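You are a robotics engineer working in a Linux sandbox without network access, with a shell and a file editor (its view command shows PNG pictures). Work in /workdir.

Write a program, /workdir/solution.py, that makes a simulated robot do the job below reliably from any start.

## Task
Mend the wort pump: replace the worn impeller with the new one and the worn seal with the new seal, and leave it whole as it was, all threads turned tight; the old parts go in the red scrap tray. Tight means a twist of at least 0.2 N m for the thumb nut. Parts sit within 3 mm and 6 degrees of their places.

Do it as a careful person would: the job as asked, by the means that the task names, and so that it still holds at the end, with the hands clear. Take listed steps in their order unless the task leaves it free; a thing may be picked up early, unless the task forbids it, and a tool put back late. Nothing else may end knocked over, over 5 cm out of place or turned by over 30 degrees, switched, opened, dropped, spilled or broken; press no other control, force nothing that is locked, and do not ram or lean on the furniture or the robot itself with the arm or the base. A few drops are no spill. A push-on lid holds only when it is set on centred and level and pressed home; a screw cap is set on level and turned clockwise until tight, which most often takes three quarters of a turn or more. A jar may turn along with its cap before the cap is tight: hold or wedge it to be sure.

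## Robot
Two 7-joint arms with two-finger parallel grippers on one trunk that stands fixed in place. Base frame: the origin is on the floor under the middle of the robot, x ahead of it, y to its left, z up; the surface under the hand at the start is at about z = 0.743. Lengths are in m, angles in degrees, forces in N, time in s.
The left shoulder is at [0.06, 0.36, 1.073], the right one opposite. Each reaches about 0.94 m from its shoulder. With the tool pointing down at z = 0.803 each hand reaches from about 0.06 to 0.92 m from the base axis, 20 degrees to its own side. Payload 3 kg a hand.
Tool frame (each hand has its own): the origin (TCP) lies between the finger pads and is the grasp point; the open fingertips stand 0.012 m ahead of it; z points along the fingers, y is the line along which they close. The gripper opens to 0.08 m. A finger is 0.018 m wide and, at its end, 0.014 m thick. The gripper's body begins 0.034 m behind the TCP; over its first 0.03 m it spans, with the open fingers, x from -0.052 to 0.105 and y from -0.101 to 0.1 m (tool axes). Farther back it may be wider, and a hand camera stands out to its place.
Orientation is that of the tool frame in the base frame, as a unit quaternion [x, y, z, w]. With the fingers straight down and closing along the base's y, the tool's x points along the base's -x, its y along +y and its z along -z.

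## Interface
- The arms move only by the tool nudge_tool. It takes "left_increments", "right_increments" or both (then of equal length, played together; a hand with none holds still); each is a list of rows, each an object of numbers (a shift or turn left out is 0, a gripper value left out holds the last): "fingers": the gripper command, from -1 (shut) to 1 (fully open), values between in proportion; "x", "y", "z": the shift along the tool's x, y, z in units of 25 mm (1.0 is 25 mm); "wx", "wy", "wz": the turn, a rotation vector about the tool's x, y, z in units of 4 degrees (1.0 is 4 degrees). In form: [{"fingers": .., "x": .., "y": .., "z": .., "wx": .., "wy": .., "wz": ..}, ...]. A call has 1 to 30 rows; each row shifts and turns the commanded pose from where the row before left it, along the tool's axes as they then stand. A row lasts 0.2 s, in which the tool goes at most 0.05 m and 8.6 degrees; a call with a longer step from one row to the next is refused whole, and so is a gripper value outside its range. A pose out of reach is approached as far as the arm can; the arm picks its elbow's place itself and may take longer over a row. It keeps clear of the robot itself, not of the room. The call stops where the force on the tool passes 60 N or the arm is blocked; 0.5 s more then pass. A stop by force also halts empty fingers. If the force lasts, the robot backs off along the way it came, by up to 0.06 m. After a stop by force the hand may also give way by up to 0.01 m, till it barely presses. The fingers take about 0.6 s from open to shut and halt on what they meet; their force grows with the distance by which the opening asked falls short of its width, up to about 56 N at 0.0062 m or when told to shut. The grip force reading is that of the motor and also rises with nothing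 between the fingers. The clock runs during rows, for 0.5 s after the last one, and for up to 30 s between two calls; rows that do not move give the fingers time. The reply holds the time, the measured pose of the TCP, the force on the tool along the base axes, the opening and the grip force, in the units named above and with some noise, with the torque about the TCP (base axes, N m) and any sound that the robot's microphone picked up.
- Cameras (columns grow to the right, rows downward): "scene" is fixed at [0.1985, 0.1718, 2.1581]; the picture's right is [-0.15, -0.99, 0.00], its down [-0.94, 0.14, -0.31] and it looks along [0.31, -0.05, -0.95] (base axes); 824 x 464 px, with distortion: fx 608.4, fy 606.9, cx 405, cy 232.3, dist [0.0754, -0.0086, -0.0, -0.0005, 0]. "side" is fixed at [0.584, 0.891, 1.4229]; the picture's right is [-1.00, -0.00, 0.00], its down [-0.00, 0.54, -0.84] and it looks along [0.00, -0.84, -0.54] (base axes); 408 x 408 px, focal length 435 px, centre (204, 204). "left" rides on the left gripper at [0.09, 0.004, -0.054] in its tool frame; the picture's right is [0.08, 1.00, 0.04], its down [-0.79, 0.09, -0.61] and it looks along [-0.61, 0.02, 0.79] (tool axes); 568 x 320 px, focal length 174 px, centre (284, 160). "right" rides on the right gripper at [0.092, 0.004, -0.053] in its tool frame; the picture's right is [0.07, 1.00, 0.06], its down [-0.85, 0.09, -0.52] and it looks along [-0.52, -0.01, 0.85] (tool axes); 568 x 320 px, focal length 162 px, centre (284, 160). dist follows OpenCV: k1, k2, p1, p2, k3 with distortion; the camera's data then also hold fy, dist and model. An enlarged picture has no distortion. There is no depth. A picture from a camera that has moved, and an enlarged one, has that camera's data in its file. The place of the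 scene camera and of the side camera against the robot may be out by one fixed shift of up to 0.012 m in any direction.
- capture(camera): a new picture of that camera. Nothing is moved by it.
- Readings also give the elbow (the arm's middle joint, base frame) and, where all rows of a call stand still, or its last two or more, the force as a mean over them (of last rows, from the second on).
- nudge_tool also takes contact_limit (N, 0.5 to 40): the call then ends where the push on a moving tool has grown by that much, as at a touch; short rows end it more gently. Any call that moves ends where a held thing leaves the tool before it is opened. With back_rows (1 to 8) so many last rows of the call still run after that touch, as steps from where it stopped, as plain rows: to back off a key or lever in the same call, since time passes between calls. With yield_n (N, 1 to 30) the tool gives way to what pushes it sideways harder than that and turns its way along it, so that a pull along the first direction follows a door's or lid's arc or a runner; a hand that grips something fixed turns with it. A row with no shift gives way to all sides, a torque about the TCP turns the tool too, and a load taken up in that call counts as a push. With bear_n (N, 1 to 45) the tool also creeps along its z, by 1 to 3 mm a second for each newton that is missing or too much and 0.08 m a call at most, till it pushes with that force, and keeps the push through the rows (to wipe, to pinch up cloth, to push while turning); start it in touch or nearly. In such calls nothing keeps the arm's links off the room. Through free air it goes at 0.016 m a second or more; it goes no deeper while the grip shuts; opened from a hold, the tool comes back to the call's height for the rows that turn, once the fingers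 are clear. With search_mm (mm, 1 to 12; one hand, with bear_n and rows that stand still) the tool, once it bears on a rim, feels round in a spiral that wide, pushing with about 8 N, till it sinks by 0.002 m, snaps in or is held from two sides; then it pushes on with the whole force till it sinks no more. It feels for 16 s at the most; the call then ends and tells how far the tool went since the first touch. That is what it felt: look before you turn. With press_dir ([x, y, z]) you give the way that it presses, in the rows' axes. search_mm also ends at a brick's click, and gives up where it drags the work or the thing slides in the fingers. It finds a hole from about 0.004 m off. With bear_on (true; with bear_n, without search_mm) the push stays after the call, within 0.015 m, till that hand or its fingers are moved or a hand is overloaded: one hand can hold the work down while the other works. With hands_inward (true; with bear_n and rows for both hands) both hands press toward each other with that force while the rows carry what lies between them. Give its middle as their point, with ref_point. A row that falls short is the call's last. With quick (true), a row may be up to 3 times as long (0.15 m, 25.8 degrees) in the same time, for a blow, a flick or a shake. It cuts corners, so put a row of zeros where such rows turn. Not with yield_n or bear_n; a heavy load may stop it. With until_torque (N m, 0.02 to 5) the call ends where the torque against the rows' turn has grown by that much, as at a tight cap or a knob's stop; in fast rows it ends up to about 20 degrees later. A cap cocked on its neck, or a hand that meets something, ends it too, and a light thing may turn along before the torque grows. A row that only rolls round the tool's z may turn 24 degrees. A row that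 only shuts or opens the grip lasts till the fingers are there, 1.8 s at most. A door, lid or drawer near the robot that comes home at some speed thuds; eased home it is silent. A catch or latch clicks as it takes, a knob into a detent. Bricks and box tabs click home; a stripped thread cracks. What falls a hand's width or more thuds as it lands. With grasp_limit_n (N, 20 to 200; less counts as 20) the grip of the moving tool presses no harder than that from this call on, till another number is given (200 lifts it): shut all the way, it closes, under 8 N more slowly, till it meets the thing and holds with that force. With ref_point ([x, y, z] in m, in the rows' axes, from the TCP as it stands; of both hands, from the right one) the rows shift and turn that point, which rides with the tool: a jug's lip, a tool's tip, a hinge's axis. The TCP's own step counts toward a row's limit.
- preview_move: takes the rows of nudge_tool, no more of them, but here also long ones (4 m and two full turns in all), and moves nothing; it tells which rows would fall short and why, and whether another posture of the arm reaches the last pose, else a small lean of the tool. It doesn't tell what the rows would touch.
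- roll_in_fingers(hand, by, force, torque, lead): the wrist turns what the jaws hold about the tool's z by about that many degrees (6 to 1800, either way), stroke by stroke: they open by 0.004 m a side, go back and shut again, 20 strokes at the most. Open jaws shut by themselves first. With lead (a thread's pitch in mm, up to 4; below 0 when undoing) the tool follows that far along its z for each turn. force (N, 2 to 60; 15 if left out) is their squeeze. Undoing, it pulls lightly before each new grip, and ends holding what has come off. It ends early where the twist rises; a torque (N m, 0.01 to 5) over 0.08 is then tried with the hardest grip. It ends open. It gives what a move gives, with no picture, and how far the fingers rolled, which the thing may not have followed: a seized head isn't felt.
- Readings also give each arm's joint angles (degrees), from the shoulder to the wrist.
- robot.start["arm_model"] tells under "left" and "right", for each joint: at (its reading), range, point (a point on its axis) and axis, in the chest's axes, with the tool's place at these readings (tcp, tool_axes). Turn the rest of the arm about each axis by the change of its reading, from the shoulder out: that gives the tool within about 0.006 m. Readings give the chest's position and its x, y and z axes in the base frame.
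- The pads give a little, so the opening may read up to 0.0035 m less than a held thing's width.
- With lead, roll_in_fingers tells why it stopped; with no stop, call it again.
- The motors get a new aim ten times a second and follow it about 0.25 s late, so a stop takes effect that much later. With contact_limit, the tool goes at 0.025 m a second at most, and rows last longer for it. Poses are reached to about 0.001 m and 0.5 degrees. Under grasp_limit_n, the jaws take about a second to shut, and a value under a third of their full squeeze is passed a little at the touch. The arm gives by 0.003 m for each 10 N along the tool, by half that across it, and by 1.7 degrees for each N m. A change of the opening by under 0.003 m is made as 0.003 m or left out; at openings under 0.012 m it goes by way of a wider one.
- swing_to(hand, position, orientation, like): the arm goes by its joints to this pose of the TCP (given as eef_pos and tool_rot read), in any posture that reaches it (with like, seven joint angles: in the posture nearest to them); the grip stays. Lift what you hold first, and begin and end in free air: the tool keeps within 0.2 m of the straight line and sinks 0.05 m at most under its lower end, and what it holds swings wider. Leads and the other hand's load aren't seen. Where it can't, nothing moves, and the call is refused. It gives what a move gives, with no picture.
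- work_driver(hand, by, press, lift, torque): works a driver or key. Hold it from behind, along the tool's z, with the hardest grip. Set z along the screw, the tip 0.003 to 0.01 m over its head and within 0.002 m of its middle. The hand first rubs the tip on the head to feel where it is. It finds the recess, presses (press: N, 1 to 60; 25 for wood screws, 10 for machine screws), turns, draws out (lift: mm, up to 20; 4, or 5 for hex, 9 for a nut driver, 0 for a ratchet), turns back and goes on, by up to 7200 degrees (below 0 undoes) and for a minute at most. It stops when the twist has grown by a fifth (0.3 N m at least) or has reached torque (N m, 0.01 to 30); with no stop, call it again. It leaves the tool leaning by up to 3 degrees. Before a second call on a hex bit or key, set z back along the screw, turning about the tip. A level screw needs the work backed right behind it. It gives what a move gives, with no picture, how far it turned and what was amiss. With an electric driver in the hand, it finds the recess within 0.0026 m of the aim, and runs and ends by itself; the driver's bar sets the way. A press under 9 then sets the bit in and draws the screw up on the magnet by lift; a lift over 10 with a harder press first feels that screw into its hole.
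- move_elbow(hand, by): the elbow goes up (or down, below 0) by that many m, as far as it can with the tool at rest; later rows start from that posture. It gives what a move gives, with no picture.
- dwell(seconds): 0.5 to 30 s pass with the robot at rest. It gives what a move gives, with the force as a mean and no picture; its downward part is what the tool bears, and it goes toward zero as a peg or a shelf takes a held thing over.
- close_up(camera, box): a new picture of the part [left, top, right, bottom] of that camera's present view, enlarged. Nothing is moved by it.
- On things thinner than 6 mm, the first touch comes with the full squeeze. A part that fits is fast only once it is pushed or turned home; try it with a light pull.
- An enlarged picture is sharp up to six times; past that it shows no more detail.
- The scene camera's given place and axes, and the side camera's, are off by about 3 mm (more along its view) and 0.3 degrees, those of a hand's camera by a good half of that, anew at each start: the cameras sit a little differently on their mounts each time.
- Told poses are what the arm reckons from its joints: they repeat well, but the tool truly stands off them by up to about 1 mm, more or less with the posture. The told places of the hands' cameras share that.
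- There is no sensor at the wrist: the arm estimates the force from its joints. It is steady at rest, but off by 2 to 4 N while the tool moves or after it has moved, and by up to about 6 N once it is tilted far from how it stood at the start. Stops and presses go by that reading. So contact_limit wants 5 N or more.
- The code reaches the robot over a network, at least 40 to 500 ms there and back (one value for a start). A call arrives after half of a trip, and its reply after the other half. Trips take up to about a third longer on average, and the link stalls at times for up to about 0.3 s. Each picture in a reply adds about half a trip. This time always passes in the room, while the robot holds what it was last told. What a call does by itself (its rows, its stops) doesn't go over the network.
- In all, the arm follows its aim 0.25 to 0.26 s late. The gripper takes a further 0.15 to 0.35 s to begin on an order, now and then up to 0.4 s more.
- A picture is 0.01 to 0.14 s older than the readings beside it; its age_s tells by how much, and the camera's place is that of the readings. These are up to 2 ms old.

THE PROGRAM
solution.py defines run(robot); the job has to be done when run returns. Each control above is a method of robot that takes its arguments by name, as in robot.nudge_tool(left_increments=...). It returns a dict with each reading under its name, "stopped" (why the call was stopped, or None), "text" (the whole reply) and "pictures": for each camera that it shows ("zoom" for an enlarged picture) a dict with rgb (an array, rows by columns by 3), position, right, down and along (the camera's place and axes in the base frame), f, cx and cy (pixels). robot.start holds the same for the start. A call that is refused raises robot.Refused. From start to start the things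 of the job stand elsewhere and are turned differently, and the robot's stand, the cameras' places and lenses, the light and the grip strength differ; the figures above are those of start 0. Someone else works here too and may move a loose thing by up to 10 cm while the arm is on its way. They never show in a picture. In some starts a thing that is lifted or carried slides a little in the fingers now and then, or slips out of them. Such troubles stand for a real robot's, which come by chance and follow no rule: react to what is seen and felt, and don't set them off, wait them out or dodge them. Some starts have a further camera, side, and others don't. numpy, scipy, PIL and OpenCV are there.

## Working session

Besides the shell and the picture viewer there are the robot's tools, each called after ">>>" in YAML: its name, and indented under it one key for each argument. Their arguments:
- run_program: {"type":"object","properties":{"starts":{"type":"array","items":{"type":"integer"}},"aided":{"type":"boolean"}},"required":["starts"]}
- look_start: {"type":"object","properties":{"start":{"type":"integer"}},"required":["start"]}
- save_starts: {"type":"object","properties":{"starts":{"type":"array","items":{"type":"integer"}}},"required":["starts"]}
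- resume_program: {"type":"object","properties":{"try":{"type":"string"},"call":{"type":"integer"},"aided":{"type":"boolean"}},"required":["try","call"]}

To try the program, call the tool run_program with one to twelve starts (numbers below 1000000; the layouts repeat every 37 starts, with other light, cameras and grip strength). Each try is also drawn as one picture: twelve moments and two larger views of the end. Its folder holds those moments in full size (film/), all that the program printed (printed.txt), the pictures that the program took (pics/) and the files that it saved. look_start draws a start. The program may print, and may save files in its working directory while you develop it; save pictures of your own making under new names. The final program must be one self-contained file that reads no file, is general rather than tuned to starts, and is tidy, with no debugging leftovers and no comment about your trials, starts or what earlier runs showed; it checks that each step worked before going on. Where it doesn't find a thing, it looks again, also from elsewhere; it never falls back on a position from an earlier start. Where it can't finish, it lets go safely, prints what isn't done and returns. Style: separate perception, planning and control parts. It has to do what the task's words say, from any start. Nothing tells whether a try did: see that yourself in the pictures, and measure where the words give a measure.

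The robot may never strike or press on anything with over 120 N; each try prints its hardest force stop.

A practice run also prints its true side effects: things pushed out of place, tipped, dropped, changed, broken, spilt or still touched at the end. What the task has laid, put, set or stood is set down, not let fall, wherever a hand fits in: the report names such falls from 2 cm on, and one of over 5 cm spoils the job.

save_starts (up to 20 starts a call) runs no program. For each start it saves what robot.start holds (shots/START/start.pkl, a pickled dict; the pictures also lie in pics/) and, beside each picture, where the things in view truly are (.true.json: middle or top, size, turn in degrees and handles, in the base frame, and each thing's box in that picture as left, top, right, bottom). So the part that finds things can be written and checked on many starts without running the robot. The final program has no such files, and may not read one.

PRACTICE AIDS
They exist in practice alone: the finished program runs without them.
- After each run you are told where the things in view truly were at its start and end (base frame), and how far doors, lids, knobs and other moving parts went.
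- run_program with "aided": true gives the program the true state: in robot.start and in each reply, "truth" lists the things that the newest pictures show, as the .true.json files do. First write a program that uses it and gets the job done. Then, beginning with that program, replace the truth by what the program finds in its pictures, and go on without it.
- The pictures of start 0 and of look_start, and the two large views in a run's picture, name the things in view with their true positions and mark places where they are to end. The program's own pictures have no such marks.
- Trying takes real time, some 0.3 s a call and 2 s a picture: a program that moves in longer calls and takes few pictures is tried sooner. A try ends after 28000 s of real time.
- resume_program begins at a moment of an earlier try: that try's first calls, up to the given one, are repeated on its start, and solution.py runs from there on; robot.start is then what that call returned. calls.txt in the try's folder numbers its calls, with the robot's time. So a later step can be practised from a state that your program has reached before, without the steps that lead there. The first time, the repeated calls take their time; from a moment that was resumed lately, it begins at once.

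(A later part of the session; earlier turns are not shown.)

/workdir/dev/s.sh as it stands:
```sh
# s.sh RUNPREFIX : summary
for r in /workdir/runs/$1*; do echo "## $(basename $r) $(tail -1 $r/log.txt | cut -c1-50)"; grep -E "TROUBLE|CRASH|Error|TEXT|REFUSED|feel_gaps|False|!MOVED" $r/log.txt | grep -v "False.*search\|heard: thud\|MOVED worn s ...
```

>>> run_program:
  starts: [95,96,97,98,100,101,102,103,104,105,106,108]
  aided: true

```text
start 95: the program ran to its end; ended at 1431 s after 827 calls; force stops 0; side effects: none; picture: runs/094_start95/film.png
truly, at the start (base frame, m): new impeller middle [0.903, 0.298, 0.755], turned 14.0 degrees; new seal middle [0.651, 0.441, 0.753], turned 41.0 degrees; pump cover middle [0.676, 0.183, 0.896], turned -87.0 degrees; thumb nut middle [0.72, 0.17, 0.893], turned -136.0 degrees; thumb nut middle [0.673, 0.236, 0.893], turned 98.0 degrees; thumb nut middle [0.633, 0.166, 0.892], turned 133.0 degrees; scrap tray top [0.659, -0.255, 0.739], turned -63.0 degrees; red scrap tray middle [0.659, -0.255, 0.749], turned -63.0 degrees
truly, at the end (base frame, m): new impeller middle [0.676, 0.188, 0.861], turned 89.0 degrees; new seal middle [0.676, 0.188, 0.862], turned 6.0 degrees; pump cover middle [0.675, 0.183, 0.896], turned -87.0 degrees; thumb nut middle [0.72, 0.17, 0.891], turned 63.0 degrees; thumb nut middle [0.673, 0.236, 0.891], turned -139.0 degrees; thumb nut middle [0.633, 0.166, 0.891], turned 176.0 degrees; worn impeller middle [0.623, -0.27, 0.759], turned -117.0 degrees; worn seal middle [0.695, -0.233, 0.741], turned -87.0 degrees; scrap tray top [0.658, -0.255, 0.739], turned -63.0 degrees
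The pump is mended.

start 96: the program ran to its end; ended at 2196 s after 1035 calls; force stops 0; side effects: none; picture: runs/094_start96/film.png
truly, at the start (base frame, m): new impeller middle [0.619, 0.296, 0.757], turned 116.0 degrees; new seal middle [0.714, 0.215, 0.756], turned 1.0 degrees; pump cover middle [0.674, 0.087, 0.899], turned -87.0 degrees; thumb nut middle [0.718, 0.074, 0.896], turned 94.0 degrees; thumb nut middle [0.671, 0.141, 0.896], turned -173.0 degrees; thumb nut middle [0.631, 0.07, 0.894], turned -87.0 degrees; worn impeller middle [0.674, 0.093, 0.864], turned -87.0 degrees; scrap tray top [0.59, -0.181, 0.741], turned -56.0 degrees; red scrap tray middle [0.59, -0.181, 0.751], turned -56.0 degrees
truly, at the end (base frame, m): new impeller middle [0.674, 0.092, 0.864], turned 84.0 degrees; new seal middle [0.674, 0.092, 0.865], turned -6.0 degrees; pump cover middle [0.674, 0.086, 0.899], turned -87.0 degrees; thumb nut middle [0.718, 0.074, 0.895], turned -103.0 degrees; thumb nut middle [0.671, 0.141, 0.895], turned -170.0 degrees; thumb nut middle [0.631, 0.07, 0.895], turned -88.0 degrees; worn impeller middle [0.553, -0.208, 0.761], turned -162.0 degrees; worn seal middle [0.63, -0.155, 0.743], turned -55.0 degrees; scrap tray top [0.59, -0.181, 0.741], turned -56.0 degrees
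The pump is mended.

start 97: the program ran to its end; ended at 1741 s after 1001 calls; force stops 0; side effects: none; picture: runs/094_start97/film.png
truly, at the start (base frame, m): new impeller middle [0.706, 0.177, 0.77], turned 100.0 degrees; new seal middle [0.694, 0.303, 0.767], turned -31.0 degrees; pump cover middle [0.72, 0.054, 0.908], turned -92.0 degrees; thumb nut middle [0.762, 0.038, 0.904], turned -92.0 degrees; thumb nut middle [0.722, 0.107, 0.905], turned -60.0 degrees; thumb nut middle [0.677, 0.041, 0.905], turned 74.0 degrees; worn impeller middle [0.72, 0.059, 0.874], turned -92.0 degrees; worn seal middle [0.72, 0.059, 0.875], turned -92.0 degrees; scrap tray top [0.699, -0.213, 0.753], turned -82.0 degrees; seal rest middle [0.694, 0.304, 0.757], turned -115.0 degrees; red scrap tray middle [0.699, -0.213, 0.764], turned -82.0 degrees
truly, at the end (base frame, m): new impeller middle [0.72, 0.06, 0.874], turned 133.0 degrees; new seal middle [0.72, 0.059, 0.875], turned -59.0 degrees; pump cover middle [0.72, 0.053, 0.908], turned -92.0 degrees; thumb nut middle [0.762, 0.038, 0.904], turned 103.0 degrees; thumb nut middle [0.722, 0.107, 0.904], turned -161.0 degrees; thumb nut middle [0.677, 0.041, 0.904], turned 55.0 degrees; worn impeller middle [0.657, -0.217, 0.773], turned -121.0 degrees; worn seal middle [0.739, -0.196, 0.756], turned 167.0 degrees; scrap tray top [0.699, -0.213, 0.753], turned -82.0 degrees
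The pump is mended.

start 98: the program ran to its end; ended at 1871 s after 943 calls; force stops 1, the hardest at 60 N; side effects: none; picture: runs/094_start98/film.png
truly, at the start (base frame, m): new impeller middle [0.662, 0.222, 0.77], turned 10.0 degrees; new seal middle [0.849, 0.28, 0.769], turned 179.0 degrees; pump cover middle [0.76, 0.063, 0.909], turned -77.0 degrees; thumb nut middle [0.805, 0.058, 0.905], turned -77.0 degrees; thumb nut middle [0.748, 0.115, 0.905], turned -77.0 degrees; thumb nut middle [0.721, 0.039, 0.907], turned 130.0 degrees; worn impeller middle [0.759, 0.068, 0.875], turned -77.0 degrees; scrap tray top [0.719, -0.18, 0.754], turned -60.0 degrees
truly, at the end (base frame, m): new impeller middle [0.759, 0.068, 0.875], turned 42.0 degrees; new seal middle [0.759, 0.068, 0.876], turned 123.0 degrees; pump cover middle [0.76, 0.063, 0.909], turned -77.0 degrees; thumb nut middle [0.805, 0.058, 0.905], turned 92.0 degrees; thumb nut middle [0.748, 0.115, 0.905], turned 138.0 degrees; thumb nut middle [0.721, 0.039, 0.905], turned 132.0 degrees; worn impeller middle [0.687, -0.2, 0.774], turned -91.0 degrees; worn seal middle [0.754, -0.151, 0.756], turned 177.0 degrees; scrap tray top [0.72, -0.18, 0.754], turned -60.0 degrees
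The pump is mended.

start 100: the program ran to its end; ended at 1734 s after 999 calls; force stops 0; side effects: none; picture: runs/094_start100/film.png
truly, at the start (base frame, m): new impeller middle [0.509, 0.178, 0.755], turned -89.0 degrees; new seal middle [0.75, 0.316, 0.751], turned 2.0 degrees; pump cover middle [0.633, 0.108, 0.905], turned -89.0 degrees; thumb nut middle [0.679, 0.093, 0.901], turned 72.0 degrees; thumb nut middle [0.632, 0.165, 0.901], turned -89.0 degrees; thumb nut middle [0.586, 0.092, 0.902], turned -129.0 degrees; worn impeller middle [0.633, 0.114, 0.868], turned -89.0 degrees; scrap tray top [0.661, -0.274, 0.737], turned -68.0 degrees
truly, at the end (base frame, m): new impeller middle [0.633, 0.114, 0.868], turned -93.0 degrees; new seal middle [0.632, 0.114, 0.869], turned -25.0 degrees; pump cover middle [0.633, 0.108, 0.905], turned -89.0 degrees; thumb nut middle [0.679, 0.093, 0.901], turned -90.0 degrees; thumb nut middle [0.632, 0.165, 0.901], turned 120.0 degrees; thumb nut middle [0.586, 0.092, 0.901], turned 115.0 degrees; worn impeller middle [0.704, -0.256, 0.759], turned -105.0 degrees; worn seal middle [0.62, -0.301, 0.74], turned 150.0 degrees; scrap tray top [0.662, -0.273, 0.737], turned -68.0 degrees
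Setback: the nut 3 slipped out of the fingers.
Setback: the worn impeller slipped out of the fingers.
Setback: the nut 3 slipped out of the fingers.
Setback: the nut 3 slipped out of the fingers.
The pump is mended.

start 101: the program ran to its end; ended at 1932 s after 1031 calls; force stops 0; side effects: none; picture: runs/094_start101/film.png
truly, at the start (base frame, m): new impeller middle [0.858, -0.042, 0.759], turned 128.0 degrees; new seal middle [0.666, 0.319, 0.757], turned 26.0 degrees; pump cover middle [0.684, 0.067, 0.912], turned -79.0 degrees; thumb nut middle [0.733, 0.06, 0.908], turned 144.0 degrees; thumb nut middle [0.673, 0.124, 0.909], turned 48.0 degrees; thumb nut middle [0.64, 0.042, 0.909], turned -81.0 degrees; worn impeller middle [0.683, 0.073, 0.875], turned -79.0 degrees; scrap tray top [0.782, -0.257, 0.741], turned -28.0 degrees; red scrap tray middle [0.782, -0.257, 0.751], turned -28.0 degrees
truly, at the end (base frame, m): new impeller middle [0.683, 0.073, 0.875], turned 169.0 degrees; new seal middle [0.682, 0.073, 0.876], turned -9.0 degrees; pump cover middle [0.684, 0.066, 0.912], turned -79.0 degrees; thumb nut middle [0.733, 0.06, 0.907], turned -106.0 degrees; thumb nut middle [0.673, 0.124, 0.907], turned -139.0 degrees; thumb nut middle [0.64, 0.042, 0.907], turned 179.0 degrees; worn impeller middle [0.761, -0.299, 0.763], turned -63.0 degrees; worn seal middle [0.813, -0.221, 0.743], turned -31.0 degrees; scrap tray top [0.783, -0.257, 0.741], turned -28.0 degrees
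Setback: the new seal slipped out of the fingers.
The pump is mended.

start 102: the program ran to its end; ended at 1446 s after 738 calls; force stops 0; side effects: none; picture: runs/094_start102/film.png
truly, at the start (base frame, m): new impeller middle [0.717, 0.428, 0.767], turned 172.0 degrees; new seal middle [0.678, 0.295, 0.765], turned -23.0 degrees; pump cover middle [0.699, 0.113, 0.915], turned -100.0 degrees; thumb nut middle [0.741, 0.089, 0.91], turned -100.0 degrees; thumb nut middle [0.709, 0.168, 0.911], turned -131.0 degrees; thumb nut middle [0.651, 0.106, 0.911], turned 36.0 degrees; worn impeller middle [0.7, 0.118, 0.878], turned -100.0 degrees; scrap tray top [0.603, -0.133, 0.75], turned -148.0 degrees; red scrap tray middle [0.603, -0.133, 0.761], turned -148.0 degrees; seal rest middle [0.678, 0.295, 0.754], turned -115.0 degrees
truly, at the end (base frame, m): new impeller middle [0.7, 0.118, 0.878], turned 135.0 degrees; new seal middle [0.7, 0.118, 0.879], turned -34.0 degrees; pump cover middle [0.698, 0.113, 0.915], turned -100.0 degrees; thumb nut middle [0.741, 0.089, 0.91], turned -139.0 degrees; thumb nut middle [0.709, 0.168, 0.91], turned -95.0 degrees; thumb nut middle [0.651, 0.106, 0.91], turned 144.0 degrees; worn impeller middle [0.582, -0.099, 0.771], turned -130.0 degrees; worn seal middle [0.628, -0.17, 0.752], turned 43.0 degrees; scrap tray top [0.603, -0.133, 0.75], turned -148.0 degrees
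The pump is mended.

start 103: the program ran to its end; ended at 1455 s after 874 calls; force stops 0; side effects: none; picture: runs/094_start103/film.png
truly, at the start (base frame, m): new impeller middle [0.559, 0.17, 0.751], turned -44.0 degrees; new seal middle [0.675, 0.327, 0.749], turned 150.0 degrees; pump cover middle [0.697, 0.195, 0.896], turned -88.0 degrees; thumb nut middle [0.742, 0.181, 0.892], turned 0.0 degrees; thumb nut middle [0.695, 0.249, 0.893], turned 89.0 degrees; thumb nut middle [0.652, 0.178, 0.891], turned -88.0 degrees; scrap tray top [0.747, -0.164, 0.734], turned -139.0 degrees; seal rest middle [0.671, 0.323, 0.738], turned -114.0 degrees; red scrap tray middle [0.747, -0.164, 0.745], turned -139.0 degrees
truly, at the end (base frame, m): new impeller middle [0.696, 0.2, 0.86], turned -89.0 degrees; new seal middle [0.696, 0.2, 0.861], turned 133.0 degrees; pump cover middle [0.696, 0.195, 0.895], turned -88.0 degrees; thumb nut middle [0.742, 0.181, 0.891], turned 126.0 degrees; thumb nut middle [0.695, 0.249, 0.891], turned -128.0 degrees; thumb nut middle [0.652, 0.178, 0.891], turned -114.0 degrees; worn impeller middle [0.776, -0.2, 0.755], turned -81.0 degrees; worn seal middle [0.722, -0.126, 0.737], turned -56.0 degrees; scrap tray top [0.748, -0.164, 0.734], turned -139.0 degrees
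Setback: the cover slipped out of the fingers.
Setback: the worn impeller slipped out of the fingers.
The pump is mended.

start 104: the program ran to its end; ended at 1116 s after 566 calls; force stops 31, the hardest at 76 N; side effects: none; picture: runs/094_start104/film.png
truly, at the start (base frame, m): new impeller middle [0.796, 0.492, 0.766], turned -165.0 degrees; new seal middle [0.655, 0.624, 0.764], turned -3.0 degrees; pump cover middle [0.679, 0.337, 0.906], turned -80.0 degrees; thumb nut middle [0.724, 0.33, 0.901], turned -80.0 degrees; thumb nut middle [0.67, 0.389, 0.901], turned -80.0 degrees; thumb nut middle [0.639, 0.315, 0.901], turned -80.0 degrees; scrap tray top [0.782, -0.033, 0.749], turned -95.0 degrees
truly, at the end (base frame, m): 
 76 N (the readings are from after the stop); the commanded pose is now the measured one.
Setback: the worn impeller could not be gripped.
Setback: the left hand was stopped on its way: stopped in row 5 (left hand): the force on the tool passed its limit at 73 N (the readings are from after the stop); the commanded pose is now the measured one.
Setback: the left hand was stopped on its way: stopped in row 3 (left hand): the force on the tool passed its limit at 71 N (the readings are from after the stop); the commanded pose is now the measured one.
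Setback: the left hand was stopped on its way: stopped in row 4 (left hand): the force on the tool passed its limit at 60 N (the readings are from after the stop); the commanded pose is now the measured one.
Setback: the left hand was stopped on its way: stopped in row 3 (left hand): the force on the tool passed its limit at 74 N (the readings are from after the stop); the commanded pose is now the measured one.
Setback: the left hand was stopped on its way: stopped in row 3 (left hand): the force on the tool passed its limit at 70 N (the readings are from after the stop); the commanded pose is now the measured one.
Setback: the left hand was stopped on its way: stopped in row 3 (left hand): the force on the tool passed its limit at 70 N (the readings are from after the stop); the commanded pose is now the measured one.
Setback: the left hand was stopped on its way: stopped in row 4 (left hand): the force on the tool passed its limit at 70 N (the readings are from after the stop); the commanded pose is now the measured one.
Setback: the left hand was stopped on its way: stopped in row 3 (left hand): the force on the tool passed its limit at 68 N (the readings are from after the stop); the commanded pose is now the measured one.
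Setback: the left hand was stopped on its way: stopped in row 4 (left hand): the force on the tool passed its limit at 73 N (the readings are from after the stop); the commanded pose is now the measured one.
Setback: the left hand was stopped on its way: stopped in row 3 (left hand): the force on the tool passed its limit at 71 N (the readings are from after the stop); the commanded pose is now the measured one.
Setback: the worn impeller could not be gripped.
Not done: scrap the worn impeller, scrap the worn seal, fit the new impeller, fit the new seal, see that the impeller is still home, put the cover on, put nut 1 on, put nut 2 on, put nut 3 on, tighten the nuts, draw the hands back.

start 105: the program ran to its end; ended at 1586 s after 943 calls; force stops 0; side effects: none; picture: runs/094_start105/film.png
truly, at the start (base frame, m): new impeller middle [0.924, 0.325, 0.753], turned -160.0 degrees; new seal middle [0.626, 0.314, 0.749], turned 28.0 degrees; pump cover middle [0.665, 0.146, 0.903], turned -79.0 degrees; thumb nut middle [0.713, 0.139, 0.899], turned 116.0 degrees; thumb nut middle [0.654, 0.202, 0.9], turned 43.0 degrees; thumb nut middle [0.622, 0.122, 0.9], turned 127.0 degrees; worn impeller middle [0.664, 0.152, 0.866], turned -79.0 degrees; scrap tray top [0.649, -0.157, 0.735], turned -107.0 degrees
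truly, at the end (base frame, m): new impeller middle [0.664, 0.152, 0.866], turned 162.0 degrees; new seal middle [0.664, 0.152, 0.867], turned 15.0 degrees; pump cover middle [0.665, 0.146, 0.903], turned -80.0 degrees; thumb nut middle [0.713, 0.139, 0.899], turned -130.0 degrees; thumb nut middle [0.654, 0.202, 0.899], turned -163.0 degrees; thumb nut middle [0.622, 0.122, 0.899], turned -165.0 degrees; worn impeller middle [0.61, -0.144, 0.756], turned -34.0 degrees; worn seal middle [0.694, -0.159, 0.737], turned -93.0 degrees; scrap tray top [0.649, -0.157, 0.735], turned -107.0 degrees
Setback: the nut 2 slipped out of the fingers.
Setback: the nut 3 slipped out of the fingers.
Setback: the nut 1 slipped out of the fingers.
The pump is mended.

start 106: the program ran to its end; ended at 1479 s after 846 calls; force stops 0; side effects: none; picture: runs/094_start106/film.png
truly, at the start (base frame, m): new impeller middle [0.723, 0.05, 0.764], turned 66.0 degrees; new seal middle [0.783, 0.312, 0.761], turned -51.0 degrees; pump cover middle [0.677, 0.206, 0.919], turned -85.0 degrees; thumb nut middle [0.726, 0.194, 0.915], turned -122.0 degrees; thumb nut middle [0.672, 0.265, 0.916], turned -69.0 degrees; thumb nut middle [0.631, 0.185, 0.916], turned -123.0 degrees; worn seal middle [0.677, 0.212, 0.882], turned -85.0 degrees; scrap tray top [0.739, -0.14, 0.746], turned -79.0 degrees
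truly, at the end (base frame, m): new impeller middle [0.677, 0.212, 0.881], turned 157.0 degrees; new seal middle [0.676, 0.212, 0.882], turned -65.0 degrees; pump cover middle [0.678, 0.206, 0.919], turned -85.0 degrees; thumb nut middle [0.726, 0.194, 0.914], turned 112.0 degrees; thumb nut middle [0.672, 0.265, 0.914], turned -137.0 degrees; thumb nut middle [0.631, 0.185, 0.914], turned 175.0 degrees; worn impeller middle [0.78, -0.132, 0.768], turned -137.0 degrees; worn seal middle [0.698, -0.155, 0.748], turned -89.0 degrees; scrap tray top [0.739, -0.14, 0.746], turned -79.0 degrees
The pump is mended.

start 108: the program ran to its end; ended at 1442 s after 916 calls; force stops 0; side effects: none; picture: runs/094_start108/film.png
truly, at the start (base frame, m): new impeller middle [0.811, 0.353, 0.767], turned -27.0 degrees; new seal middle [0.666, 0.497, 0.764], turned -161.0 degrees; pump cover middle [0.709, 0.255, 0.913], turned -76.0 degrees; thumb nut middle [0.757, 0.25, 0.909], turned 99.0 degrees; thumb nut middle [0.696, 0.308, 0.908], turned -76.0 degrees; thumb nut middle [0.669, 0.229, 0.909], turned 20.0 degrees; worn impeller middle [0.708, 0.26, 0.877], turned -76.0 degrees; scrap tray top [0.747, -0.138, 0.75], turned -37.0 degrees; red scrap tray middle [0.747, -0.138, 0.761], turned -37.0 degrees
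truly, at the end (base frame, m): new impeller middle [0.811, 0.353, 0.767], turned -27.0 degrees; new seal middle [0.666, 0.497, 0.764], turned -161.0 degrees; pump cover middle [0.533, -0.03, 0.778], turned -76.0 degrees; thumb nut middle [0.532, 0.35, 0.766], turned -64.0 degrees; thumb nut middle [0.53, 0.17, 0.766], turned 91.0 degrees; thumb nut middle [0.666, 0.063, 0.766], turned -84.0 degrees; worn impeller middle [0.461, 0.22, 0.765], turned -117.0 degrees; worn seal middle [0.708, 0.26, 0.878], turned -76.0 degrees; scrap tray top [0.747, -0.138, 0.75], turned -37.0 degrees
Setback: the worn impeller slipped out of the fingers.
Setback: the worn impeller did not get into the tray.
Setback: the worn impeller slipped out of the fingers.
Setback: the worn impeller did not get into the tray.
Setback: the worn impeller did not get into the tray.
Not done: scrap the worn impeller, scrap the worn seal, fit the new impeller, fit the new seal, see that the impeller is still home, put the cover on, put nut 1 on, put nut 2 on, put nut 3 on, tighten the nuts, draw the hands back.
```

```bash
cd /workdir; N=14 sh dev/s.sh 094 | head -220
```

```text
## 094_start100  996 1728 ===== draw the hands back
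226 !MOVED thumb nut [0.485 -0.024 0.754] -> [0.587 -0.088 0.756] 1.0 130.0 14
226 TROUBLE the nut 3 slipped out of the fingers
227 !MOVED thumb nut [0.587 -0.088 0.756] -> [0.551 -0.131 0.754] 130.0 159.0 180
284 !MOVED worn impeller [0.425 0.08 0.755] -> [0.436 0.084 0.755] -89.0 -84.0 2
284 TROUBLE the worn impeller slipped out of the fingers
641 !MOVED thumb nut [0.453 0.02 0.968] -> [0.471 0.043 0.751] 120.0 161.0 67
641 TROUBLE the nut 3 slipped out of the fingers
642 !MOVED thumb nut [0.471 0.043 0.751] -> [0.426 0.036 0.754] 161.0 22.0 180
663 !MOVED thumb nut [0.427 0.037 0.803] -> [0.438 0.023 0.754] 21.0 -49.0 178
663 TROUBLE the nut 3 slipped out of the fingers
787 feel_gaps [0.9 1. 0.9] 
996 feel_gaps [0.2 0.2 0.3] 
## 094_start101 1028 1926 ===== draw the hands back
383 accept False new impeller [0.271 -0.027 0.754] tilt 68/0 ERR [-587.3 14.9 -4.7] dy -21.0 confirm 0.00
422 accept False new impeller [0.683 0.073 0.875] tilt 0/0 ERR [-175.2 114.9 115.6] dy -19.3 look_on_pump 0.00
451 accept False new impeller [0.683 0.073 0.875] tilt 0/0 ERR [-175.2 114.9 115.6] dy -19.3 look_on_pump 0.00
481 accept False new impeller [0.683 0.073 0.875] tilt 0/0 ERR [-175.2 114.9 115.6] dy -19.3 look_on_pump 0.00
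572 TROUBLE the new seal slipped out of the fingers
836 feel_gaps [2. 2.2 2.3] 
1028 feel_gaps [-0.2 0.2 -0.] 
## 094_start102  735 1440 ===== draw the hands back
585 feel_gaps [0.2 -0. 0.3] 
735 feel_gaps [-0. 0.1 0.2] 
## 094_start103  871 1450 ===== draw the hands back
248 !MOVED pump cover [0.6958 0.2003 0.94] -> [0.5158 0.5252 0.762] -88.0 -79.0 0
248 TROUBLE the cover slipped out of the fingers
288 TROUBLE the worn impeller slipped out of the fingers
637 feel_gaps [1.7 1.6 1.9] 
871 feel_gaps [-0.3 -0. 0.1] 
## 094_start104  560 1106 TROUBLE the worn impeller could not be g
303 !MOVED thumb nut [0.62 0.154 0.765] -> [0.616 0.088 0.767] -66.0 88.0 168
303 !MOVED worn impeller [0.678 0.342 0.951] -> [0.715 0.186 0.767] -81.0 -27.0 89
303 TROUBLE the worn impeller slipped out of the fingers
324 accept False worn impeller [0.678 0.343 0.872] tilt 0/89 ERR [-37.2 156.7 104.5] dy -3.7 look_on_pump 0.00
355 accept False worn impeller [0.678 0.343 0.872] tilt 0/89 ERR [-37.2 156.7 104.5] dy -3.7 look_on_pump 0.00
413 accept False worn impeller [0.678 0.343 0.872] tilt 0/89 ERR [-37.2 156.7 104.5] dy -3.7 look_on_pump 0.00
511 TEXT stopped in row 11 (left hand): the force on the tool passed its limit at 74 N (the readings are from 
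511 TROUBLE the left hand was stopped on its way: stopped in row 11 (left hand): the force on the tool passed 
511 TROUBLE the worn impeller could not be gripped
515 TEXT stopped in row 5 (left hand): the force on the tool passed its limit at 72 N (the readings are from a
515 TROUBLE the left hand was stopped on its way: stopped in row 5 (left hand): the force on the tool passed i
516 TEXT stopped in row 3 (left hand): the force on the tool passed its limit at 72 N (the readings are from a
516 TROUBLE the left hand was stopped on its way: stopped in row 3 (left hand): the force on the tool passed i
517 TEXT stopped in row 3 (left hand): the force on the tool passed its limit at 71 N (the readings are from a
## 094_start105  940 1581 ===== draw the hands back
165 !MOVED thumb nut [0.622 0.122 0.9] -> [0.562 0.083 0.745] 127.0 163.0 86
165 TROUBLE the nut 2 slipped out of the fingers
231 TROUBLE the nut 3 slipped out of the fingers
454 !MOVED thumb nut [0.486 0.246 0.752] -> [0.568 0.22 0.754] -138.0 -82.0 176
454 TROUBLE the nut 1 slipped out of the fingers
738 feel_gaps [1.4 1.7 1.6] 
940 feel_gaps [0. 0.1 0.1] 
## 094_start106  843 1474 ===== draw the hands back
640 feel_gaps [1.8 1.8 1.8] 
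843 feel_gaps [0.1 0.2 0.4] 
## 094_start108  910 1430 TROUBLE the worn impeller did not get in
249 TROUBLE the worn impeller slipped out of the fingers
441 TROUBLE the worn impeller did not get into the tray
542 !MOVED worn impeller [0.441 0.23 0.767] -> [0.462 0.234 0.765] -75.0 -77.0 77
542 TROUBLE the worn impeller slipped out of the fingers
727 TROUBLE the worn impeller did not get into the tray
910 TROUBLE the worn impeller did not get into the tray
## 094_start95  824 1426 ===== draw the hands back
643 feel_gaps [1.8 1.8 2.1] 
824 feel_gaps [0. -0.1 0.] 
## 094_start96 1032 2190 ===== draw the hands back
315 accept False new impeller [0.254 0.006 0.752] tilt 66/0 ERR [-364.7 -289.5 -4.6] dy 26.3 confirm 0.00
378 accept False new impeller [0.674 0.093 0.864] tilt 0/0 ERR [54.9 -203.4 107.1] dy 27.3 look_on_pump 0.00
408 accept False new impeller [0.674 0.093 0.864] tilt 0/0 ERR [54.9 -203.4 107.1] dy 27.3 look_on_pump 0.00
438 accept False new impeller [0.674 0.093 0.864] tilt 0/0 ERR [54.9 -203.4 107.1] dy 27.3 look_on_pump 0.00
468 accept False new impeller [0.674 0.093 0.864] tilt 0/0 ERR [54.9 -203.4 107.1] dy 27.3 look_on_pump 0.00
628 !MOVED thumb nut [0.5 0.183 0.756] -> [0.51 0.227 0.752] 82.0 95.0 73
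629 !MOVED thumb nut [0.51 0.227 0.752] -> [0.524 0.283 0.748] 95.0 99.0 77
629 accept False nut 1 [0.501 0.184 0.757] tilt 0/77 ERR [-22.9 -99.2 8.5] confirm 0.00
829 feel_gaps [1.6 1.8 1.7] 
1032 feel_gaps [0. 0.1 0.2] 
## 094_start97  998 1735 ===== draw the hands back
735 feel_gaps [0.6 0.7 0.8] 
998 feel_gaps [-0. -0. -0.1] 
## 094_start98  940 1865 ===== draw the hands back
676 TEXT stopped in row 1 (left hand): the force on the tool passed its limit at 60 N (the readings are from a
755 feel_gaps [1.5 1.6 1.5] 
940 feel_gaps [0.2 0.1 -0.] 
```

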